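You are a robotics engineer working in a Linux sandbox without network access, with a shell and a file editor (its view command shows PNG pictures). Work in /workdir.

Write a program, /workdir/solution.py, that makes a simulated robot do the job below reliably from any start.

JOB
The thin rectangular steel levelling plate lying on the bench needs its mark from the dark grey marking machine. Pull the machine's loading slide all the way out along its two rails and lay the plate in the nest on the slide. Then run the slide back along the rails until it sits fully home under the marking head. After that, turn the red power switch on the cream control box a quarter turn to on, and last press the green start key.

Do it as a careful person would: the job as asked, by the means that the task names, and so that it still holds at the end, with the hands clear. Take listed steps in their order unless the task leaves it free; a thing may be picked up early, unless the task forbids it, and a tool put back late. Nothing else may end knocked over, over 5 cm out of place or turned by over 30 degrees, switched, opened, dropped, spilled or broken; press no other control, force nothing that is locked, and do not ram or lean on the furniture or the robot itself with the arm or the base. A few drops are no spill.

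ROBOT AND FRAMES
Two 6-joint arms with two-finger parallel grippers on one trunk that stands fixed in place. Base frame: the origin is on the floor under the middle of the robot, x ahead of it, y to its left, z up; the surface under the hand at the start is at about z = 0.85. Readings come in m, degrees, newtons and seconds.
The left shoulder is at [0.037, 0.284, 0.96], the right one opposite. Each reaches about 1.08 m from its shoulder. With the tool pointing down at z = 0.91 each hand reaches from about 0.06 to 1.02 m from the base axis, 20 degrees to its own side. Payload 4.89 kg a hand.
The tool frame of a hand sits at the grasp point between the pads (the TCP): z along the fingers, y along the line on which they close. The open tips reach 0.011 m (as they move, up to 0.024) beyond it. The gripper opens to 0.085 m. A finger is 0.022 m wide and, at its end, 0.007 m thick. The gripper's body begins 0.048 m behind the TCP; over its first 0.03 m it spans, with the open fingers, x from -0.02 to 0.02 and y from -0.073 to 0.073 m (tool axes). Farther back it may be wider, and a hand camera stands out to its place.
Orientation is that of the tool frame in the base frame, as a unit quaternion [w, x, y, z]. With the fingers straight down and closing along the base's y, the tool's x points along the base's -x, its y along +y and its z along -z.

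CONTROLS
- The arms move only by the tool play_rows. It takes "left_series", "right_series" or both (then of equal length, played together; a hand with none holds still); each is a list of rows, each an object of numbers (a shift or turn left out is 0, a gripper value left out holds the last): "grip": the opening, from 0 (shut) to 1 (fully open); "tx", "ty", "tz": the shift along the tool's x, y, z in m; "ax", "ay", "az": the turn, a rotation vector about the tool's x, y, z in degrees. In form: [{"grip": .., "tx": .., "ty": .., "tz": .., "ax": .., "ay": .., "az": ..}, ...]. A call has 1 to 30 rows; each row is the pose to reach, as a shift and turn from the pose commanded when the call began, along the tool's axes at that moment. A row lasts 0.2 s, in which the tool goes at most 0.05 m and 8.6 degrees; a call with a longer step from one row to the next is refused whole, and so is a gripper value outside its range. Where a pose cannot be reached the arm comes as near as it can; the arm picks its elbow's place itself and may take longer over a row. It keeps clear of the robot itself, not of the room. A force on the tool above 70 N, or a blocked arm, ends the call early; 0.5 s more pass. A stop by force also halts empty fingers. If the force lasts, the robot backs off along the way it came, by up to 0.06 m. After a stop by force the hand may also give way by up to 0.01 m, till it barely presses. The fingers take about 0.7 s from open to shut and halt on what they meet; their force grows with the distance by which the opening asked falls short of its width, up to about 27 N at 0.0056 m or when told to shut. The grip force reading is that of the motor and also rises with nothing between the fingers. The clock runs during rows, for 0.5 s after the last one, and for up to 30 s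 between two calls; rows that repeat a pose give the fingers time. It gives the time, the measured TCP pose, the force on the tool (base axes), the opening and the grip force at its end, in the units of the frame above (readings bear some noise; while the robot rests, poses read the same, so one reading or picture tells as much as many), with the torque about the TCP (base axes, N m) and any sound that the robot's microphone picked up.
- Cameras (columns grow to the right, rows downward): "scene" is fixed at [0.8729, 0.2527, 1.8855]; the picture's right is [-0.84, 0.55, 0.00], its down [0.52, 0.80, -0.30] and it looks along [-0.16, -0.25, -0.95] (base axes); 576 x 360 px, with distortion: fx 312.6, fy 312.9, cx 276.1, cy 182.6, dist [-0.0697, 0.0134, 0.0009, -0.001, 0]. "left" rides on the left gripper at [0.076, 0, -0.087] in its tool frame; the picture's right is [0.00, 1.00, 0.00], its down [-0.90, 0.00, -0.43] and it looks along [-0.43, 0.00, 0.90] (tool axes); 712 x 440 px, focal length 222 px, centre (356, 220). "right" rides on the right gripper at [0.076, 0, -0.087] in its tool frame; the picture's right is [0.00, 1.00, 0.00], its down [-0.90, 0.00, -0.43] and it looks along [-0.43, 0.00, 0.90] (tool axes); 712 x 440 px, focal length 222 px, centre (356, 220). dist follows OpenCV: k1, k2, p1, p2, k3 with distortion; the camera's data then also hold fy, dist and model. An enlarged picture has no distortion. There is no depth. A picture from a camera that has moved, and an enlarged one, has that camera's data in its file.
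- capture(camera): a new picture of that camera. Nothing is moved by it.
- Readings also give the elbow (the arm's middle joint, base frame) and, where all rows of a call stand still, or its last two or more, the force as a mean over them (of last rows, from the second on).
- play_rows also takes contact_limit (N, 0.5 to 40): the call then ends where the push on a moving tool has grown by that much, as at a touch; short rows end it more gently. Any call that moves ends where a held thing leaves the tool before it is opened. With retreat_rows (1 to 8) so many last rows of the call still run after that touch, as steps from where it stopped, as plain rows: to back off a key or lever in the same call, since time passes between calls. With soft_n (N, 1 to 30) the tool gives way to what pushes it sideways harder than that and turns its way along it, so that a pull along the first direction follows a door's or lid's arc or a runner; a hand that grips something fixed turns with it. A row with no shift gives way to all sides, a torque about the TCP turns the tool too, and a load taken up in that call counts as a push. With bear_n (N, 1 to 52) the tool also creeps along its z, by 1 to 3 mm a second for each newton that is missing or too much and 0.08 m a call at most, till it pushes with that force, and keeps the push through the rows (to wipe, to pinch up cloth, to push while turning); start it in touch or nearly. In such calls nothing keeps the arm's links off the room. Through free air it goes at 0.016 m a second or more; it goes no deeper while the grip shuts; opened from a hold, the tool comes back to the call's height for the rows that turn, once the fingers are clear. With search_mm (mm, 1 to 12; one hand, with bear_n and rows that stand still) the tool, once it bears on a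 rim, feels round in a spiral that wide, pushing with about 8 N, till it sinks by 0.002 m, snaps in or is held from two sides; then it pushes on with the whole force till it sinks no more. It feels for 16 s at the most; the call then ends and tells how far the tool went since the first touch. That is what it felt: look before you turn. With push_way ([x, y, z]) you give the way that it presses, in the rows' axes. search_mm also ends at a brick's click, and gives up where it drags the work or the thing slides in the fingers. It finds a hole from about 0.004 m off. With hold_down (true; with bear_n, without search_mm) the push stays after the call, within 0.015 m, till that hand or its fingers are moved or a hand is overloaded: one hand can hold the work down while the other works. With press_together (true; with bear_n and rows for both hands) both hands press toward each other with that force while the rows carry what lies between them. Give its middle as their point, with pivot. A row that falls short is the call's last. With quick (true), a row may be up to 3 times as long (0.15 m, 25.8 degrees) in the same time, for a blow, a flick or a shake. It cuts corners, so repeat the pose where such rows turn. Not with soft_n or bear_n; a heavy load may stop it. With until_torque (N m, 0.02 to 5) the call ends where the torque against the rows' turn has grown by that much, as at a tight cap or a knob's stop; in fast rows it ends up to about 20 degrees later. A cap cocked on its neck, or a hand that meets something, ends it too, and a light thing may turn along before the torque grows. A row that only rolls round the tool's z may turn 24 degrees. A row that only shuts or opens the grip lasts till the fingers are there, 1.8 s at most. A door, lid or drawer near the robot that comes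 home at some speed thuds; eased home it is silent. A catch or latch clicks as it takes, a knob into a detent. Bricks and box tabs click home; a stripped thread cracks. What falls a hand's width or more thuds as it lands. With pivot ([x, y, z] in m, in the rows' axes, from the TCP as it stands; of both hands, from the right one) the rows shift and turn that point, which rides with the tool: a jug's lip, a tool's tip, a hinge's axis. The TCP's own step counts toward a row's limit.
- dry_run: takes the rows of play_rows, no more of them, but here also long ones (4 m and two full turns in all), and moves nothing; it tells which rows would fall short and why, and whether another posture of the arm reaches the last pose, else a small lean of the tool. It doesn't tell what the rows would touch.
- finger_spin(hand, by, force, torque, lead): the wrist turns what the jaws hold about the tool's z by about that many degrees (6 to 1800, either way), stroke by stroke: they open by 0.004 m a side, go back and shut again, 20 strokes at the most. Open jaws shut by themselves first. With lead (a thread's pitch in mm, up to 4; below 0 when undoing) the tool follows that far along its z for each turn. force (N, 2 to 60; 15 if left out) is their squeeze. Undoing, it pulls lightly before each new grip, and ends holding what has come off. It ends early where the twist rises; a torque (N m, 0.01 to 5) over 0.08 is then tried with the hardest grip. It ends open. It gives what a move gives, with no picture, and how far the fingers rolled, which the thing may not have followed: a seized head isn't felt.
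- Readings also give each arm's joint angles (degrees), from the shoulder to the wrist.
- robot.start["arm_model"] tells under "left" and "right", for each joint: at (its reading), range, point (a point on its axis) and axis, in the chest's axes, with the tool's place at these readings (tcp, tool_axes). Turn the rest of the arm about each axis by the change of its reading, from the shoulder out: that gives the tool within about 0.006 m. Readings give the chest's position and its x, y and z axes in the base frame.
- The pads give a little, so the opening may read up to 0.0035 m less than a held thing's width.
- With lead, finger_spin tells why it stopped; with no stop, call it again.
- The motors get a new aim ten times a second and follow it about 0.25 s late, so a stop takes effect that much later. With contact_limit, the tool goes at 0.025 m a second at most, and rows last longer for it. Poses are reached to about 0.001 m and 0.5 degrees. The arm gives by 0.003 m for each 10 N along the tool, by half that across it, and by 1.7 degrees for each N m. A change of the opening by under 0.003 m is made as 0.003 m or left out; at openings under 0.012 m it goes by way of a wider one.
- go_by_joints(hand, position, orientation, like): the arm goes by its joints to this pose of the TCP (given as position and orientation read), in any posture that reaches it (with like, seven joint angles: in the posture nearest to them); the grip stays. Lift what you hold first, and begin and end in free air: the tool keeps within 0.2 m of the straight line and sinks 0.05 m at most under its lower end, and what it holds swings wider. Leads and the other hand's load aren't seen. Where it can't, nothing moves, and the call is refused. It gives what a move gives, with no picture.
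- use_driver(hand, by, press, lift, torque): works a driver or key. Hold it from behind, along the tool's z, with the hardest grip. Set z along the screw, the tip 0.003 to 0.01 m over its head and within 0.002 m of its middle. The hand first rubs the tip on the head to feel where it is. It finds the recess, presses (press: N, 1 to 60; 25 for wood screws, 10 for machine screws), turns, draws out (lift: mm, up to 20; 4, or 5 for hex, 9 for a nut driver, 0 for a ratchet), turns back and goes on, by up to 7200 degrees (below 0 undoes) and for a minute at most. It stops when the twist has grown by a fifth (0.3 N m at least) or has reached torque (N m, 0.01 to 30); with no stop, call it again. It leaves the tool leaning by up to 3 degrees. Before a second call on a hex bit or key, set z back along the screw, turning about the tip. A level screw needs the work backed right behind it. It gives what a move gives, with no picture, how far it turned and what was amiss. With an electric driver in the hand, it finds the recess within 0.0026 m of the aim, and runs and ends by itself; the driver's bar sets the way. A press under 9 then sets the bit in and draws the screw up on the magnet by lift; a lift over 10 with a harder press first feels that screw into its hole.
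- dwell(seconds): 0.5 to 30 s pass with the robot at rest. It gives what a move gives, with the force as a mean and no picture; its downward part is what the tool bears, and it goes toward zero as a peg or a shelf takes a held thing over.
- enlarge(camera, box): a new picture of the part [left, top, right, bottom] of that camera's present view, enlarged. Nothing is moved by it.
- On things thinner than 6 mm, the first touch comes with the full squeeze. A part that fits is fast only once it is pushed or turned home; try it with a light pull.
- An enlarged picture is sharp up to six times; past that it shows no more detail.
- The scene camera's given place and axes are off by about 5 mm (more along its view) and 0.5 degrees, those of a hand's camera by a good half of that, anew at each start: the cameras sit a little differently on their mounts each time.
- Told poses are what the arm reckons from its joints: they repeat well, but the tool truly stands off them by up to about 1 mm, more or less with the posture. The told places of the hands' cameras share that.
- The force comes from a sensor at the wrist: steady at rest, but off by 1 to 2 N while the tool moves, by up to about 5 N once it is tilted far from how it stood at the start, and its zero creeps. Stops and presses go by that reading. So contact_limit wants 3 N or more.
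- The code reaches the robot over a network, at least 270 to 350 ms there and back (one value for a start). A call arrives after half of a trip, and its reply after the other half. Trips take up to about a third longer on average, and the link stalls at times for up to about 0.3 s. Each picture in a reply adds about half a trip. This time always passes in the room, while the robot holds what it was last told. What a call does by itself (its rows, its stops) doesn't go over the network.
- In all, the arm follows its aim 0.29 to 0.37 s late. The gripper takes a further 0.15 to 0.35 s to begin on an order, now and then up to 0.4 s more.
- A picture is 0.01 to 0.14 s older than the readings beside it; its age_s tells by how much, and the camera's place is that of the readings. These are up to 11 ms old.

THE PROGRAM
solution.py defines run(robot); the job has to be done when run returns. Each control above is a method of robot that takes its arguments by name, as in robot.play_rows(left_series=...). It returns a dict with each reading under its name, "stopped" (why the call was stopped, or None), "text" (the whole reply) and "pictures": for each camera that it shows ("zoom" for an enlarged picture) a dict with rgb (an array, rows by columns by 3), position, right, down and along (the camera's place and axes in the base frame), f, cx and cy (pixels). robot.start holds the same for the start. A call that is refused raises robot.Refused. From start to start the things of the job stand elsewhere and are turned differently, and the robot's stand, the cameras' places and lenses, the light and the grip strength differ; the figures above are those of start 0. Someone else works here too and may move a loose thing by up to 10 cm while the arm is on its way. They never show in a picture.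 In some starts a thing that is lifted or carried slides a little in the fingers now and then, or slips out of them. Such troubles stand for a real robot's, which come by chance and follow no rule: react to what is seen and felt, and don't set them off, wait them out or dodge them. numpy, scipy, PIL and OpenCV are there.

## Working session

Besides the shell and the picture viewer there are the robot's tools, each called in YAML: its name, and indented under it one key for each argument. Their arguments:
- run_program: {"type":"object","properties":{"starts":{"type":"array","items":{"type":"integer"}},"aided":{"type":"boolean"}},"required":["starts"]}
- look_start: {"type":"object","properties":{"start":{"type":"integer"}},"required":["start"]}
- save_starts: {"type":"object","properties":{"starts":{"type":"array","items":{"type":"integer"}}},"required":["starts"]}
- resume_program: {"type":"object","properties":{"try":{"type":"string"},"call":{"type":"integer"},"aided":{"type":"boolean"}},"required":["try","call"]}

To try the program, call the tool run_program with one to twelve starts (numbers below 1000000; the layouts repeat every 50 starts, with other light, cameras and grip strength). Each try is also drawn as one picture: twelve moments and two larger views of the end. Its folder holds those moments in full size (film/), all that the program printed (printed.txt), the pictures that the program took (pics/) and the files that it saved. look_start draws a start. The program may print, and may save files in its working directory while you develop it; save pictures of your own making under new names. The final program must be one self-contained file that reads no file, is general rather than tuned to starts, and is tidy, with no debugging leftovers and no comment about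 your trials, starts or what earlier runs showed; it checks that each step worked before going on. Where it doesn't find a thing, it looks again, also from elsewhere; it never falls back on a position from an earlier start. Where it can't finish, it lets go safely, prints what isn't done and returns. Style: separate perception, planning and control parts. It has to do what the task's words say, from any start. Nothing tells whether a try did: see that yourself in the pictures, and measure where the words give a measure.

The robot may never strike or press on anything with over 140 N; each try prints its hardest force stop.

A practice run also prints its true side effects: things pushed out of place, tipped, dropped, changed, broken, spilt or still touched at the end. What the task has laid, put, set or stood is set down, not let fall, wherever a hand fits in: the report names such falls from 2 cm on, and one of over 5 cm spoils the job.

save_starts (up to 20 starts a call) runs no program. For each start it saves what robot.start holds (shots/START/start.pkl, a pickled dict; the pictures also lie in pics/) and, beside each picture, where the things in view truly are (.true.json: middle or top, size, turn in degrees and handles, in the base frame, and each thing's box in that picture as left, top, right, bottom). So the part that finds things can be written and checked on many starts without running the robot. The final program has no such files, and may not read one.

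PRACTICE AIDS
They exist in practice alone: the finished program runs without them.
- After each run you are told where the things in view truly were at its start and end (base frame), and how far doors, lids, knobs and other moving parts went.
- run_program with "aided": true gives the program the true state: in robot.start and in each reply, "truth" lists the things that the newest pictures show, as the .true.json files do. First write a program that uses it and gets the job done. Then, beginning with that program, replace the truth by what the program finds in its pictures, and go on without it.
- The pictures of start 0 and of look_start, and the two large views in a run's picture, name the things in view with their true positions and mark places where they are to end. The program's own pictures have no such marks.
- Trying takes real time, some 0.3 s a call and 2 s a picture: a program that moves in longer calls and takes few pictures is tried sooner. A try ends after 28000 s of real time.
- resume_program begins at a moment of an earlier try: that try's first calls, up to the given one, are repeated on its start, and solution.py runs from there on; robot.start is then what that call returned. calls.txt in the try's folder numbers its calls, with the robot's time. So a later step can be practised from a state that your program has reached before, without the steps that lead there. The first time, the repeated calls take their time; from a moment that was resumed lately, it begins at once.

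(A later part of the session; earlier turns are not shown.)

run_program:
  starts: [0,1,2,3,6,8]
  aided: true

```text
start 0: the program ran to its end; ended at 261 s after 149 calls; force stops 0; side effects: none; picture: runs/011_start0/film.png
truly, at the start (base frame, m): dot-peen marker loading slide middle [0.906, -0.1, 0.894], slid to 0.0 (shut 0.0, open 0.17); one hundred by fifty millimetre levelling plate middle [0.956, 0.298, 0.851], turned -124.0 degrees; dot-peen marker power switch middle [0.719, -0.182, 0.916], turned to 0.0 degrees (shut 0.0, open 90.0); dot-peen marker start key middle [0.624, -0.285, 0.92], slid to -0.0 (shut 0.0, open 0.005); dot-peen marker text dial middle [0.669, -0.231, 0.916], turned to -0.0 degrees (shut 0.0, open 90.0); dot-peen marker stylus middle [0.912, -0.106, 1.046], slid to 0.0 (shut 0.0, open 0.047)
truly, at the end (base frame, m): dot-peen marker loading slide middle [0.906, -0.1, 0.894], slid to 0.0 (shut 0.0, open 0.17); one hundred by fifty millimetre levelling plate middle [0.911, -0.103, 0.903], turned -135.0 degrees; dot-peen marker marking nest top [0.912, -0.106, 0.9], turned -135.0 degrees; dot-peen marker power switch middle [0.719, -0.182, 0.916], turned to 90.0 degrees (shut 0.0, open 90.0); dot-peen marker start key middle [0.624, -0.285, 0.92], slid to -0.0 (shut 0.0, open 0.005); dot-peen marker text dial middle [0.669, -0.231, 0.916], turned to -0.0 degrees (shut 0.0, open 90.0)
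truly, parts that move: dot-peen marker loading slide slides from 0 (shut) to 170 (open) mm: 0 at the start, 0 to 170 on the way, 0 at the end; dot-peen marker power switch turns from 0 (shut) to 90 (open) degrees: 0 at the start, 0 to 90 on the way, 90 at the end; dot-peen marker start key slides from 0 (shut) to 5 (open) mm: -0 at the start, -0 to 4.3 on the way, -0 at the end; dot-peen marker text dial turns from 0 (shut) to 90 (open) degrees: -0 at the start, -0 to -0 on the way, -0 at the end; dot-peen marker stylus slides from 0 (shut) to 47 (open) mm: 0 at the start, 0 to 45.6 on the way, 0.3 at the end; caps drawer slides from 0 (shut) to 464 (open) mm: 0 at the start, 0 to 0 on the way, 0 at the end; bushes drawer slides from 0 (shut) to 464 (open) mm: 0 at the start, 0 to 0 on the way, 0 at the end; tip dresser dressing head slides from 0 (shut) to 112 (open) mm: -0 at the start, -0 to -0 on the way, -0 at the end
  [134] 231.2 l 1r  [108.3 195.4  70.5][-35.3  29.9 -55.5] w0.0279 F[0.5, -0.2, 0.4] T[0.1, 0.09, 0.09]  
  [135] 232.8 l 3r  [148.8 195.1  70.7][-35.6  29.9 -55.7] w0.0275 F[0.8, -1.1, 0.6] T[0.17, 0.12, 0.19]  
  >read_panel t=232.8
    >assign t=232.8
    assign -> Stroke(op 0.085 [134.1 260.  134.6][  0.  45. 180.])
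    [136] 234.2 l 2r  [149.7 195.6 111.7][-35.4  30.  -55.5] w0.0275 F[0.5, -0.7, -0.1] T[0.12, 0.01, 0.11]  
    [137] 237.4 l 10r  [135.4 259.5 133.6][ 0.  44.8 -0. ] w0.0275 F[0.4, -0.3, -1.9] T[0.02, -0.11, 0.03]  
    [138] 239.4 l 1r  [135.  259.4 133.6][ 0.  44.8 -0. ] w0.0851 F[0.7, -0.9, -2.1] T[0.06, -0.09, 0.04]  
    [139] enlarge left TRUE plate [0.911, -0.103, 0.903] yaw -135.0 tilt 4 slide -0.0
    locate_panel -> [ 69.  189.8  64.9][-0. -0.  0.] W[ 727.6 -191.2  914.9] h134.8 cpu 0.0
    locate_key -> [ 12.  140.4   5.1] cpu 0.0
    [140] enlarge left TRUE plate [0.911, -0.103, 0.903] yaw -135.0 tilt 4 slide -0.0
    switch_angle -> 44.8746 cpu 0.0
    display_is_lit -> True cpu 0.0
  read_panel -> ([ 69.  189.8  64.9][-0. -0.  0.] W[ 727.6 -191.2  914.9] h134.8, 44.8746, [ 12.  140.4   5.1], True)
>press_start t=239.4
  >assign t=239.4
  assign -> Stroke(op 0.0 [146.  330.2  79.4][  -0.   45. -180.] [114.  330.2  79.4][  -0.   45. -180.] [101.  330.2  79.4][  -0.   45. -180.])
  [141] 242.4 l 1r  [135.  259.4 133.6][ 0.  44.8 -0. ] w0.0 F[0.8, -1.0, -2.3] T[0.04, -0.1, 0.05]  
  [142] 244.0 l 3r  [147.1 329.8  78.9][-0.  44.7 -0.2] w0.0 F[1.1, -0.9, -1.7] T[0.09, -0.04, 0.03]  
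  [143] 245.3 l 2r  [115.2 330.1  80. ][-0.7 45.4 -0.3] w0.0 F[0.2, -0.9, -1.6] T[0.07, -0.11, 0.09]  
  [144] 248.4 l 10r {'contact_limit': 10} [101.  330.8  79.5][ 0.4 44.4  0.4] w0.0 F[-2.1, 1.8, -2.6] T[0.07, -0.18, 0.11] ['heard: click'] stopped in row 10 (left hand): the force on the tool changed by as much as was asked; the commanded pose now l
  [145] 249.6 l 1r  [113.6 329.7  79.1][ 0.3 45.5  0.3] w0.0 F[0.1, -0.7, -2.0] T[0.04, -0.17, 0.09]  
  [146] 251.0 l 2r  [147.1 329.5  78.5][-0.7 45.4 -0.5] w0.0 F[1.2, -1.1, -1.8] T[0.1, -0.04, 0.04]  
>withdraw t=251.0
  [147] 254.8 l 14r  [350.7   8.9 258. ][22.5 22.2 -2.4] w0.0 F[0.3, 0.9, -1.1] T[-0.1, -0.04, -0.04]  
  [148] 258.6 l 14r  [691.8   5.  370.2][45.   0.2 -0. ] w0.0 F[0.3, 0.7, -0.8] T[-0.09, 0.04, -0.01]  
  [149] 260.8 l 1r  [691.7   5.1 370.3][45.  -0.  -0.1] w0.0851 F[0.4, 0.6, -0.7] T[-0.08, 0.05, -0.01]  
The plate is loaded, the power is on and the start key has been pressed.

start 1: the program ran to its end; ended at 290 s after 161 calls; force stops 0; side effects: none; picture: runs/011_start1/film.png
truly, at the start (base frame, m): dot-peen marker loading slide middle [0.906, -0.1, 0.894], slid to 0.0 (shut 0.0, open 0.17); one hundred by fifty millimetre levelling plate middle [0.734, 0.02, 0.851], turned -1.0 degrees; dot-peen marker marking nest top [0.912, -0.106, 0.9], turned -135.0 degrees; dot-peen marker power switch middle [0.719, -0.182, 0.916], turned to 0.0 degrees (shut 0.0, open 90.0); dot-peen marker start key middle [0.624, -0.285, 0.92], slid to -0.0 (shut 0.0, open 0.005); dot-peen marker text dial middle [0.669, -0.231, 0.916], turned to -0.0 degrees (shut 0.0, open 90.0); dot-peen marker stylus middle [0.912, -0.106, 1.046], slid to 0.0 (shut 0.0, open 0.047)
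truly, at the end (base frame, m): dot-peen marker loading slide middle [0.906, -0.1, 0.894], slid to 0.0 (shut 0.0, open 0.17); one hundred by fifty millimetre levelling plate middle [0.909, -0.107, 0.903], turned 45.0 degrees; dot-peen marker marking nest top [0.912, -0.106, 0.9], turned -135.0 degrees; dot-peen marker power switch middle [0.719, -0.182, 0.916], turned to 90.0 degrees (shut 0.0, open 90.0); dot-peen marker start key middle [0.624, -0.285, 0.92], slid to -0.0 (shut 0.0, open 0.005); dot-peen marker text dial middle [0.669, -0.231, 0.916], turned to -0.0 degrees (shut 0.0, open 90.0)
truly, parts that move: dot-peen marker loading slide slides from 0 (shut) to 170 (open) mm: 0 at the start, 0 to 170 on the way, 0 at the end; dot-peen marker power switch turns from 0 (shut) to 90 (open) degrees: 0 at the start, 0 to 90 on the way, 90 at the end; dot-peen marker start key slides from 0 (shut) to 5 (open) mm: -0 at the start, -0 to 4.6 on the way, -0 at the end; dot-peen marker text dial turns from 0 (shut) to 90 (open) degrees: -0 at the start, -0 to -0 on the way, -0 at the end; dot-peen marker stylus slides from 0 (shut) to 47 (open) mm: 0 at the start, 0 to 45.6 on the way, 0.3 at the end; caps drawer slides from 0 (shut) to 464 (open) mm: 0 at the start, 0 to 0 on the way, 0 at the end; bushes drawer slides from 0 (shut) to 464 (open) mm: 0 at the start, 0 to 0 on the way, 0 at the end
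ck'] 
  [146] 259.9 l 1r  [108.  200.7  73.8][-30.3  24.5 -55. ] w0.0285 F[-2.9, 0.5, 2.6] T[-0.15, -0.04, -0.04]  
  [147] 261.4 l 3r  [147.4 201.4  74.8][-30.4  24.6 -55. ] w0.0285 F[-2.4, -0.2, 2.1] T[-0.1, -0.06, 0.05]  
  >read_panel t=261.4
    >assign t=261.4
    assign -> Stroke(op 0.085 [134.1 260.  134.6][  0.  45. 180.])
    [148] 262.9 l 2r  [150.3 201.2 116.6][-30.3  24.5 -55. ] w0.0285 F[-3.5, -0.1, 1.6] T[-0.12, -0.2, 0.0]  
    [149] 266.1 l 11r  [133.2 261.5 135.7][ 0.5 45.1  0.2] w0.0285 F[-0.8, -0.1, 0.6] T[0.01, -0.18, 0.05]  
    [150] 267.9 l 1r  [133.1 261.3 135.7][ 0.4 45.   0.2] w0.0848 F[-0.6, -0.1, 0.4] T[0.01, -0.18, 0.04]  
    [151] enlarge left TRUE plate [0.909, -0.106, 0.903] yaw 45.0 tilt 4 slide 0.0
    locate_panel -> [ 71.5 190.   65.6][-0. -0. -0.] W[ 728.2 -188.8  915.6] h135.1 cpu 0.0
    locate_key -> [ 12.  140.2   4.4] cpu 0.0
    [152] enlarge left TRUE plate [0.909, -0.106, 0.903] yaw 45.0 tilt 4 slide 0.0
    switch_angle -> 45.6667 cpu 0.0
    display_is_lit -> True cpu 0.0
  read_panel -> ([ 71.5 190.   65.6][-0. -0. -0.] W[ 728.2 -188.8  915.6] h135.1, 45.6667, [ 12.  140.2   4.4], True)
>press_start t=267.9
  >assign t=267.9
  assign -> Stroke(op 0.0 [148.5 330.2  79.3][ -0.  45. 180.] [116.5 330.2  79.3][ -0.  45. 180.] [103.5 330.2  79.3][ -0.  45. 180.])
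  [153] 271.2 l 1r  [133.2 261.3 135.7][ 0.4 45.   0.2] w0.0 F[-0.8, 0.0, 0.4] T[-0.01, -0.2, 0.05]  
  [154] 272.8 l 3r  [148.4 330.9  80. ][-0.4 45.1 -0.5] w0.0 F[-0.6, 1.0, 0.7] T[-0.06, -0.15, -0.04]  
  [155] 274.2 l 2r  [116.  331.2  80.3][ 0.1 44.9  0.3] w0.0 F[-0.9, 0.2, 0.7] T[-0.01, -0.19, 0.04]  
  [156] 277.2 l 10r {'contact_limit': 10} [102.7 331.1  79.9][ 0.1 44.9  0.3] w0.0 F[-3.0, 2.9, 1.0] T[0.01, -0.13, 0.03] ['heard: click'] stopped in row 10 (left hand): the force on the tool changed by as much as was asked; the commanded pose now l
  [157] 278.4 l 1r  [115.1 331.3  80.2][ 0.  45.  -0.4] w0.0 F[-0.1, 0.6, 0.7] T[-0.03, -0.12, -0.06]  
  [158] 279.8 l 2r  [148.2 330.8  80.1][ 0.1 45.2  0.2] w0.0 F[-0.5, -0.2, 0.8] T[0.05, -0.15, 0.04]  
>withdraw t=279.8
  [159] 283.7 l 14r  [349.8  10.3 259.3][22.1 22.4 -2.8] w0.0 F[-1.0, 0.5, 0.1] T[-0.08, -0.24, -0.02]  
  [160] 287.4 l 14r  [690.5   4.3 371.2][44.6  0.   0.3] w0.0 F[-0.3, 0.9, -0.3] T[-0.11, -0.05, 0.01]  
  [161] 289.7 l 1r  [690.3   4.2 371.2][44.8 -0.1  0.2] w0.0851 F[0.1, 1.0, -0.6] T[-0.13, 0.01, 0.01]  
The plate is loaded, the power is on and the start key has been pressed.

start 2: the program ran to its end; ended at 175 s after 93 calls; force stops 0; side effects: none; picture: runs/011_start2/film.png
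truly, at the start (base frame, m): dot-peen marker loading slide middle [0.871, -0.065, 0.894], slid to 0.0 (shut 0.0, open 0.17); one hundred by fifty millimetre levelling plate middle [0.544, 0.123, 0.851], turned 19.0 degrees; dot-peen marker marking nest top [0.877, -0.071, 0.9], turned -135.0 degrees; dot-peen marker power switch middle [0.684, -0.146, 0.916], turned to 0.0 degrees (shut 0.0, open 90.0); dot-peen marker start key middle [0.589, -0.25, 0.92], slid to -0.0 (shut 0.0, open 0.005); dot-peen marker text dial middle [0.634, -0.196, 0.916], turned to -0.0 degrees (shut 0.0, open 90.0); dot-peen marker stylus middle [0.877, -0.071, 1.046], slid to 0.0 (shut 0.0, open 0.047)
truly, at the end (base frame, m): dot-peen marker loading slide middle [0.871, -0.065, 0.894], slid to 0.0 (shut 0.0, open 0.17); one hundred by fifty millimetre levelling plate middle [0.876, -0.069, 0.903], turned 45.0 degrees; dot-peen marker marking nest top [0.877, -0.071, 0.9], turned -135.0 degrees; dot-peen marker power switch middle [0.684, -0.146, 0.916], turned to 90.0 degrees (shut 0.0, open 90.0); dot-peen marker start key middle [0.589, -0.25, 0.92], slid to -0.0 (shut 0.0, open 0.005); dot-peen marker text dial middle [0.634, -0.196, 0.916], turned to -0.0 degrees (shut 0.0, open 90.0)
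truly, parts that move: dot-peen marker loading slide slides from 0 (shut) to 170 (open) mm: 0 at the start, 0 to 170 on the way, 0 at the end; dot-peen marker power switch turns from 0 (shut) to 90 (open) degrees: 0 at the start, 0 to 90 on the way, 90 at the end; dot-peen marker start key slides from 0 (shut) to 5 (open) mm: -0 at the start, -0 to 4.4 on the way, -0 at the end; dot-peen marker text dial turns from 0 (shut) to 90 (open) degrees: -0 at the start, -0 to -0 on the way, -0 at the end; dot-peen marker stylus slides from 0 (shut) to 47 (open) mm: 0 at the start, 0 to 0 on the way, 0 at the end; caps drawer slides from 0 (shut) to 464 (open) mm: 0 at the start, 0 to 0 on the way, 0 at the end; bushes drawer slides from 0 (shut) to 464 (open) mm: 0 at the start, 0 to 0 on the way, 0 at the end
0.9, 0.33] ['heard: click'] 
  [78] 145.3 l 1r  [109.2 198.1  73.1][-37.   28.2 -57.6] w0.0281 F[1.5, -0.2, 1.0] T[-0.04, 0.19, -0.03]  
  [79] 146.8 l 3r  [148.8 196.9  72.7][-37.   28.2 -57.6] w0.0281 F[1.4, -0.7, 1.1] T[0.01, 0.18, 0.05]  
  >read_panel t=146.8
    >assign t=146.8
    assign -> Stroke(op 0.085 [134.1 260.  134.6][  0.  45. 180.])
    [80] 148.2 l 2r  [150.  197.  110.6][-37.   28.2 -57.6] w0.0281 F[1.3, 0.0, 1.3] T[-0.06, 0.21, -0.06]  
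    [81] 151.3 l 11r  [134.6 260.5 134. ][ 0.3 45.1  0.4] w0.0281 F[0.9, 0.3, 0.6] T[-0.01, 0.13, -0.13]  
    [82] 153.4 l 1r  [134.6 260.2 133.9][ 0.2 45.1  0.3] w0.0848 F[1.1, -0.1, 0.6] T[0.03, 0.16, -0.11]  
    [83] enlarge left TRUE plate [0.875, -0.069, 0.903] yaw 45.0 tilt 4 slide 0.0
    locate_panel -> [ 70.2 190.3  66.6][-0. -0. -0.] W[ 692.4 -155.6  916.6] h134.9 cpu 0.0
    locate_key -> [ 12.  140.3   4.9] cpu 0.0
    [84] enlarge left TRUE plate [0.875, -0.069, 0.903] yaw 45.0 tilt 4 slide 0.0
    switch_angle -> 45.1580 cpu 0.0
    display_is_lit -> True cpu 0.0
  read_panel -> ([ 70.2 190.3  66.6][-0. -0. -0.] W[ 692.4 -155.6  916.6] h134.9, 45.1580, [ 12.  140.3   4.9], True)
>press_start t=153.4
  >assign t=153.4
  assign -> Stroke(op 0.0 [147.2 330.6  80.8][ -0.1  45.  180. ] [115.2 330.6  80.8][ -0.1  45.  180. ] [102.2 330.6  80.8][ -0.1  45.  180. ])
  [85] 157.2 l 1r  [134.6 260.2 134. ][ 0.2 45.1  0.3] w0.0 F[1.0, 0.3, 0.4] T[-0.02, 0.12, -0.13]  
  [86] 158.8 l 3r  [147.2 329.9  80.3][-0.1 44.8 -0. ] w0.0 F[1.1, -0.3, 0.2] T[0.03, 0.15, -0.12]  
  [87] 160.1 l 2r  [116.1 330.   81.1][-0.1 45.1 -0. ] w0.0 F[0.7, -0.3, 0.6] T[0.04, 0.12, -0.07]  
  [88] 163.1 l 10r {'contact_limit': 10} [102.3 329.5  80.4][-0.1 44.9 -0.1] w0.0 F[-0.9, 2.8, 0.8] T[0.03, 0.18, -0.11] ['heard: click'] stopped in row 10 (left hand): the force on the tool changed by as much as was asked; the commanded pose now l
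  [89] 164.2 l 1r  [114.4 330.5  80.5][-0.2 45.2 -0.1] w0.0 F[1.2, -0.7, 0.4] T[0.08, 0.14, -0.08]  
  [90] 165.6 l 2r  [147.5 329.9  80.2][-0.2 45.2 -0.1] w0.0 F[1.3, -0.3, 0.6] T[0.04, 0.17, -0.1]  
>withdraw t=165.6
  [91] 169.1 l 13r  [322.5  18.7 245.5][22.3 22.4 -2.4] w0.0 F[0.5, -0.1, 0.0] T[-0.02, 0.03, -0.02]  
  [92] 172.7 l 13r  [641.5   6.4 371.4][45.3  0.1 -0.3] w0.0 F[-0.5, -0.3, -0.1] T[0.03, -0.08, 0.0]  
  [93] 174.6 l 1r  [641.4   6.2 371.2][45.2 -0.2 -0.3] w0.0851 F[0.0, 0.0, 0.1] T[0.0, -0.01, 0.01]  
The plate is loaded, the power is on and the start key has been pressed.

start 3: the program ran to its end; ended at 239 s after 124 calls; force stops 0; side effects: none; picture: runs/011_start3/film.png
truly, at the start (base frame, m): dot-peen marker loading slide middle [0.906, -0.1, 0.894], slid to 0.0 (shut 0.0, open 0.17); one hundred by fifty millimetre levelling plate middle [0.671, 0.042, 0.851], turned -122.0 degrees; dot-peen marker marking nest top [0.912, -0.106, 0.9], turned -135.0 degrees; dot-peen marker power switch middle [0.719, -0.182, 0.916], turned to 0.0 degrees (shut 0.0, open 90.0); dot-peen marker start key middle [0.624, -0.285, 0.92], slid to -0.0 (shut 0.0, open 0.005); dot-peen marker text dial middle [0.669, -0.231, 0.916], turned to -0.0 degrees (shut 0.0, open 90.0); dot-peen marker stylus middle [0.912, -0.106, 1.046], slid to 0.0 (shut 0.0, open 0.047); mushroomed electrode middle [0.887, 0.279, 0.88], turned -135.0 degrees
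truly, at the end (base frame, m): dot-peen marker loading slide middle [0.906, -0.1, 0.894], slid to 0.0 (shut 0.0, open 0.17); one hundred by fifty millimetre levelling plate middle [0.91, -0.105, 0.903], turned -135.0 degrees; dot-peen marker marking nest top [0.912, -0.106, 0.9], turned -135.0 degrees; dot-peen marker power switch middle [0.719, -0.182, 0.916], turned to 90.0 degrees (shut 0.0, open 90.0); dot-peen marker start key middle [0.624, -0.285, 0.92], slid to -0.0 (shut 0.0, open 0.005); dot-peen marker text dial middle [0.669, -0.231, 0.916], turned to -0.0 degrees (shut 0.0, open 90.0)
truly, parts that move: dot-peen marker loading slide slides from 0 (shut) to 170 (open) mm: 0 at the start, 0 to 170 on the way, 0 at the end; dot-peen marker power switch turns from 0 (shut) to 90 (open) degrees: 0 at the start, 0 to 90 on the way, 90 at the end; dot-peen marker start key slides from 0 (shut) to 5 (open) mm: -0 at the start, -0 to 4.6 on the way, -0 at the end; dot-peen marker text dial turns from 0 (shut) to 90 (open) degrees: -0 at the start, -0 to -0 on the way, -0 at the end; dot-peen marker stylus slides from 0 (shut) to 47 (open) mm: 0 at the start, 0 to 0 on the way, 0 at the end; caps drawer slides from 0 (shut) to 464 (open) mm: 0 at the start, 0 to 0 on the way, 0 at the end; bushes drawer slides from 0 (shut) to 464 (open) mm: 0 at the start, 0 to 0 on the way, 0 at the end
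208.8 l 1r  [108.4 197.3  71.6][-36.7  28.5 -57.6] w0.0281 F[2.1, -1.5, -0.6] T[0.09, 0.01, 0.17]  
  [110] 210.4 l 3r  [147.5 197.3  71.3][-36.7  28.5 -57.6] w0.0281 F[2.2, -1.8, -0.5] T[0.11, 0.03, 0.21]  
  >read_panel t=210.4
    >assign t=210.4
    assign -> Stroke(op 0.085 [134.1 260.  134.6][  0.  45. 180.])
    [111] 211.8 l 2r  [148.8 197.8 112.2][-36.7  28.4 -57.5] w0.0281 F[2.3, -1.6, -1.0] T[0.09, -0.02, 0.17]  
    [112] 215.0 l 11r  [134.7 260.4 134.5][ 0.2 45.1  0.2] w0.0281 F[2.6, -1.1, -0.4] T[0.03, 0.23, -0.07]  
    [113] 217.2 l 1r  [134.6 260.3 134.4][ 0.2 45.1  0.2] w0.0851 F[2.5, -0.9, -0.3] T[0.03, 0.22, -0.06]  
    [114] enlarge left TRUE plate [0.91, -0.105, 0.903] yaw -135.0 tilt 4 slide -0.0
    locate_panel -> [ 69.7 190.   65.7][-0.1 -0.   0. ] W[ 727.2 -190.3  915.7] h134.7 cpu 0.0
    locate_key -> [ 12.  139.8   5.6] cpu 0.0
    [115] enlarge left TRUE plate [0.91, -0.105, 0.903] yaw -135.0 tilt 4 slide -0.0
    switch_angle -> 44.3289 cpu 0.0
    display_is_lit -> True cpu 0.0
  read_panel -> ([ 69.7 190.   65.7][-0.1 -0.   0. ] W[ 727.2 -190.3  915.7] h134.7, 44.3289, [ 12.  139.8   5.6], True)
>press_start t=217.2
  >assign t=217.2
  assign -> Stroke(op 0.0 [146.8 329.7  80.8][  -0.1   45.  -180. ] [114.8 329.7  80.8][  -0.1   45.  -180. ] [101.8 329.8  80.8][  -0.1   45.  -180. ])
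  [116] 220.8 l 1r  [134.6 260.3 134.4][ 0.2 45.1  0.2] w0.0 F[2.6, -1.0, -0.1] T[0.05, 0.24, -0.07]  
  [117] 222.4 l 3r  [147.4 329.2  79.9][-0.4 45.2  0. ] w0.0 F[2.7, -1.2, -0.3] T[0.06, 0.25, -0.07]  
  [118] 223.8 l 2r  [114.5 329.5  80.5][-0.2 44.5 -0.2] w0.0 F[2.2, -1.1, -0.5] T[0.01, 0.18, -0.03]  
  [119] 226.9 l 10r {'contact_limit': 10} [100.3 329.4  80.2][ 0.1 45.   0. ] w0.0 F[0.9, 1.0, 0.2] T[0.15, 0.32, -0.03] ['heard: click'] stopped in row 10 (left hand): the force on the tool changed by as much as was asked; the commanded pose now l
  [120] 228.1 l 1r  [113.9 329.9  80.7][ 0.1 45.1  0.1] w0.0 F[2.9, -1.5, -0.4] T[0.09, 0.25, -0.06]  
  [121] 229.5 l 2r  [146.7 328.8  80.4][ 0.2 45.2  0.1] w0.0 F[2.9, -1.5, 0.1] T[0.12, 0.28, -0.07]  
>withdraw t=229.5
  [122] 233.4 l 14r  [349.7   8.9 258.6][22.1 22.3 -2.5] w0.0 F[0.5, -0.4, 0.3] T[0.07, 0.07, 0.05]  
  [123] 237.2 l 14r  [689.9   7.  369.4][45.1  0.3 -0.1] w0.0 F[0.6, -0.7, 0.2] T[0.11, 0.07, 0.0]  
  [124] 239.2 l 1r  [690.4   6.4 369.1][45.1  0.2 -0.2] w0.0851 F[0.3, -0.6, 0.6] T[0.08, 0.03, 0.0]  
The plate is loaded, the power is on and the start key has been pressed.

start 6: the program ran to its end; ended at 239 s after 108 calls; force stops 0; side effects: none; picture: runs/011_start6/film.png
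truly, at the start (base frame, m): dot-peen marker loading slide middle [0.906, -0.029, 0.894], slid to 0.0 (shut 0.0, open 0.17); one hundred by fifty millimetre levelling plate middle [0.895, 0.441, 0.851], turned -35.0 degrees; dot-peen marker marking nest top [0.912, -0.035, 0.9], turned -135.0 degrees; dot-peen marker power switch middle [0.719, -0.111, 0.916], turned to 0.0 degrees (shut 0.0, open 90.0); dot-peen marker start key middle [0.624, -0.214, 0.92], slid to -0.0 (shut 0.0, open 0.005); dot-peen marker text dial middle [0.669, -0.16, 0.916], turned to -0.0 degrees (shut 0.0, open 90.0); dot-peen marker stylus middle [0.912, -0.035, 1.046], slid to 0.0 (shut 0.0, open 0.047); mushroomed electrode middle [0.936, 0.52, 0.88], turned -135.0 degrees
truly, at the end (base frame, m): dot-peen marker loading slide middle [0.906, -0.029, 0.894], slid to 0.0 (shut 0.0, open 0.17); one hundred by fifty millimetre levelling plate middle [0.91, -0.034, 0.903], turned -135.0 degrees; dot-peen marker marking nest top [0.912, -0.035, 0.9], turned -135.0 degrees; dot-peen marker power switch middle [0.719, -0.111, 0.916], turned to 0.0 degrees (shut 0.0, open 90.0); dot-peen marker start key middle [0.624, -0.214, 0.92], slid to -0.0 (shut 0.0, open 0.005)
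truly, parts that move: dot-peen marker loading slide slides from 0 (shut) to 170 (open) mm: 0 at the start, 0 to 170 on the way, 0 at the end; dot-peen marker power switch turns from 0 (shut) to 90 (open) degrees: 0 at the start, 0 to 0 on the way, 0 at the end; dot-peen marker start key slides from 0 (shut) to 5 (open) mm: -0 at the start, -0 to -0 on the way, -0 at the end; dot-peen marker text dial turns from 0 (shut) to 90 (open) degrees: -0 at the start, -0 to -0 on the way, -0 at the end; dot-peen marker stylus slides from 0 (shut) to 47 (open) mm: 0 at the start, 0 to 0 on the way, 0 at the end; caps drawer slides from 0 (shut) to 464 (open) mm: 0 at the start, 0 to 0 on the way, 0 at the end; bushes drawer slides from 0 (shut) to 464 (open) mm: 0 at the start, 0 to 0 on the way, 0 at the end; tip dresser dressing head slides from 0 (shut) to 112 (open) mm: -0 at the start, -0 to -0 on the way, -0 at the end
t=206.6
    assign -> Stroke(op 0.085 [ 200. -150.  183.][ -75.1    0.  -180. ])
    [97] 211.3 l 15r  [ 199.2 -148.7  182.2][-75.    0.3  -0.2] w0.0853 F[-0.3, -0.6, 0.6] T[0.05, -0.02, -0.01]  
    [98] capture left TRUE plate [0.91, -0.034, 0.903] yaw -135.0 tilt 4 slide 0.0
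    locate_posts -> ([ 416. -165.], [ 416. -219.], [ 416. -102.], [416.   0.]) cpu 0.0
      support [[0.88, 0.72, 0.4, 0.84, 0.3], [0.96, 0.02, 1.0, 1.0, 0.15]]
    locate_plate -> None cpu 0.3
    >assign t=211.3
    assign -> Stroke(op 0.085 [ 287.  -396.8  158.9][ 14.9  30.  180. ])
    [99] 217.0 l 20r  [ 285.3 -396.9  159.6][14.6 30.  -0.2] w0.0853 F[-1.1, -0.5, 0.3] T[0.04, -0.13, 0.1]  
    [100] capture left TRUE plate [0.91, -0.034, 0.903] yaw -135.0 tilt 4 slide 0.0
    locate_posts -> ([ 374. -495.], [ 362. -420.], [ 125. -819.]) cpu 0.0
      support [[0.9, 1.0, 1.0, 0.44, 0.25], [1.0, 0.82, 0.64, 0.32, 0.15]]
    locate_plate -> None cpu 0.3
    >assign t=217.0
    assign -> Stroke(op 0.085 [200. 100. 183.][-45.1   0.  180. ])
    [101] 222.1 l 17r  [199.9  99.8 184.5][-45.2   0.2   0.1] w0.0853 F[0.4, -0.5, 0.1] T[0.08, 0.09, -0.01]  
    [102] capture left TRUE plate [0.91, -0.034, 0.903] yaw -135.0 tilt 4 slide 0.0
    locate_posts -> () cpu 0.0
      support [[1.0, 0.92, 0.28, 1.0, 0.05], [1.0, 0.0, 0.84, 0.92, 0.3]]
    locate_plate -> None cpu 0.3
    >assign t=222.1
    assign -> Stroke(op 0.085 [200. 300. 183.][ -75.1    0.  -180. ])
    [103] 225.2 l 7r  [198.6 300.5 182.6][-75.   -0.2   0. ] w0.0853 F[0.4, -0.5, 0.5] T[0.05, 0.1, -0.01]  
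    [104] capture left TRUE plate [0.91, -0.034, 0.903] yaw -135.0 tilt 4 slide 0.0
    locate_posts -> ([416. 228.], [416. 285.], [416. 333.]) cpu 0.0
      support [[0.22, 0.24, 0.76, 1.0, 0.05], [0.14, 0.76, 1.0, 0.04, 0.3]]
    locate_plate -> None cpu 0.3
Stopped, because the plate is not to be seen.
Not done: pull the slide out and lay the plate in the nest; run the slide home; turn the power switch on; press the start key; draw the hands back
>let_go t=225.2
  [105] 227.1 l 1r  [198.5 300.3 182.7][-74.8  -0.1   0.1] w0.0853 F[0.1, -0.4, 0.5] T[0.03, 0.07, 0.0]  
  [106] 232.2 l 21r {'contact_limit': 15} [198.7 300.3 222.9][-74.8  -0.1   0.1] w0.0853 F[0.3, -0.7, -0.3] T[0.11, 0.08, 0.0]  
>withdraw t=232.2
  [107] 235.8 l 13r  [418.8  83.4 340.6][-12.6   0.1   0.1] w0.0853 F[0.0, -0.7, 0.6] T[0.12, 0.03, -0.01]  
  [108] 239.2 l 12r  [639.1  54.8 371. ][44.7  0.2 -0.1] w0.0853 F[-0.5, -0.7, 0.3] T[0.1, -0.02, 0.01]

start 8: the program ran to its end; ended at 94 s after 43 calls; force stops 0; side effects: none; picture: runs/011_start8/film.png
truly, at the start (base frame, m): dot-peen marker loading slide middle [1.011, 0.02, 0.894], slid to 0.0 (shut 0.0, open 0.17); one hundred by fifty millimetre levelling plate middle [0.65, 0.307, 0.851], turned -140.0 degrees; dot-peen marker marking nest top [1.02, 0.02, 0.9], turned -90.0 degrees; dot-peen marker power switch middle [0.937, -0.17, 0.916], turned to 0.0 degrees (shut 0.0, open 90.0); dot-peen marker start key middle [0.943, -0.31, 0.92], slid to -0.0 (shut 0.0, open 0.005)
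truly, at the end (base frame, m): dot-peen marker loading slide middle [0.841, 0.02, 0.894], slid to 0.17 (shut 0.0, open 0.17); one hundred by fifty millimetre levelling plate middle [0.65, 0.307, 0.851], turned -140.0 degrees; dot-peen marker marking nest top [0.85, 0.02, 0.9], turned -90.0 degrees; dot-peen marker power switch middle [0.937, -0.17, 0.916], turned to 0.0 degrees (shut 0.0, open 90.0); dot-peen marker start key middle [0.943, -0.31, 0.92], slid to -0.0 (shut 0.0, open 0.005)
truly, parts that move: dot-peen marker loading slide slides from 0 (shut) to 170 (open) mm: 0 at the start, 0 to 170 on the way, 170 at the end; dot-peen marker power switch turns from 0 (shut) to 90 (open) degrees: 0 at the start, 0 to 0 on the way, 0 at the end; dot-peen marker start key slides from 0 (shut) to 5 (open) mm: -0 at the start, -0 to -0 on the way, -0 at the end; tip dresser feed lever turns from 0 (shut) to 75 (open) degrees: -0 at the start, -0 to -0 on the way, -0 at the end; tip dresser dressing head slides from 0 (shut) to 112 (open) mm: -0 at the start, -0 to -0 on the way, -0 at the end; dot-peen marker stylus slides from 0 (shut) to 47 (open) mm: 0 at the start, 0 to 0 on the way, 0 at the end; dot-peen marker text dial turns from 0 (shut) to 90 (open) degrees: -0 at the start, -0 to -0 on the way, -0 at the end; caps drawer slides from 0 (shut) to 464 (open) mm: 0 at the start, 0 to 0 on the way, 0 at the end
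>assign t=63.3
    assign -> Stroke(op 0.07 [ 361.8 -291.3   72.9][-140.  -12.  180.] [ 361.8 -291.3   22.9][-140.  -12.  180.])
    >pick_plate t=63.3
      [30] 65.7 l 1r  [ 369.5 -285.4  183.5][-119.9    0.2    0.3] w0.0699 F[0.2, -0.2, -0.2] T[0.07, 0.02, 0.01]  
      [31] 67.7 l 5r  [ 364.1 -291.7   73.1][-140.   -12.3   -0.1] w0.0699 F[0.3, -0.6, 0.0] T[0.11, 0.03, 0.02]  
      [32] enlarge left TRUE plate [0.65, 0.307, 0.851] yaw -140.0 tilt 0 slide 0.17
        support [[1.0, 1.0, 1.0, 1.0, 0.95], [0.94, 0.96, 1.0, 1.0, 0.95]]
      locate_plate -> [ 367.1 -286.9    3.1][-140.    -0.1    0. ] W[651.7 307.  853.1] h40.0 cpu 0.2
      [33] 69.6 l 2r  [ 363.3 -290.9   42.5][-140.   -12.1   -0. ] w0.0699 F[0.2, -0.6, 0.0] T[0.12, 0.05, 0.05]  
      [34] 70.8 l 1r  [ 364.2 -290.4   29.9][-140.   -11.6   -0.1] w0.0699 F[0.4, -0.5, 0.2] T[0.08, 0.03, 0.03]  
      [35] 73.3 l 7r {'contact_limit': 4} [ 363.9 -290.4   18. ][-140.   -12.1   -0. ] w0.0699 F[0.4, -0.2, 0.5] T[0.06, 0.02, 0.03]  stopped in row 7 (left hand): the force on the tool changed by as much as was asked; the commanded pose now li
      [36] 74.8 l 3r  [ 364.5 -291.    23.3][-140.   -12.    -0.1] w0.0699 F[0.2, -0.5, -1.0] T[0.12, -0.02, 0.01]  
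      [37] 77.2 l 1r  [ 364.5 -291.    23.3][-140.   -12.1   -0. ] w0.0501 F[0.2, -0.4, -0.7] T[0.08, -0.02, 0.0]  
    pick_plate -> [1029.2   20.1 -831.8][-180.  -12. -180.] W[-10.4   0.   18.2] h-0.0
    >carry_plate t=77.2
Stopped, because no free way for the plate.
Not done: pull the slide out and lay the plate in the nest; run the slide home; turn the power switch on; press the start key; draw the hands back
>let_go t=77.2
  [38] 78.5 l 17r {'contact_limit': 4} [ 364.4 -291.    23.3][-140.   -12.1   -0. ] w0.0501 F[-0.1, -0.6, -0.4] T[0.1, -0.03, 0.0]  stopped in row 3 (left hand): the force on the tool changed by as much as was asked; the commanded pose now li
  [39] 80.0 l 1r  [ 364.4 -290.9   23.3][-140.   -12.1   -0. ] w0.0585 F[-0.1, -0.3, -1.0] T[0.1, -0.04, -0.01]  
  [40] 84.9 l 20r {'contact_limit': 15} [ 370.8 -286.1   62.4][-140.   -12.1   -0. ] w0.0585 F[0.2, 0.0, -1.0] T[0.03, 0.0, -0.01]  
>withdraw t=84.9
  [41] 88.8 l 15r  [ 451.3 -345.1  237. ][-67.7  -2.7  -5.1] w0.0585 F[0.2, 0.2, -0.7] T[0.01, 0.02, -0.02]  
  [42] 92.5 l 14r  [ 601.5 -359.4  370.6][ 0.   0.  -0.1] w0.0585 F[0.5, 0.2, -0.5] T[0.0, 0.08, -0.04]  
  [43] 94.3 l 1r  [ 601.1 -359.4  370.5][-0.1 -0.1 -0.1] w0.0852 F[0.4, -0.1, -0.5] T[0.04, 0.06, -0.02]
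```

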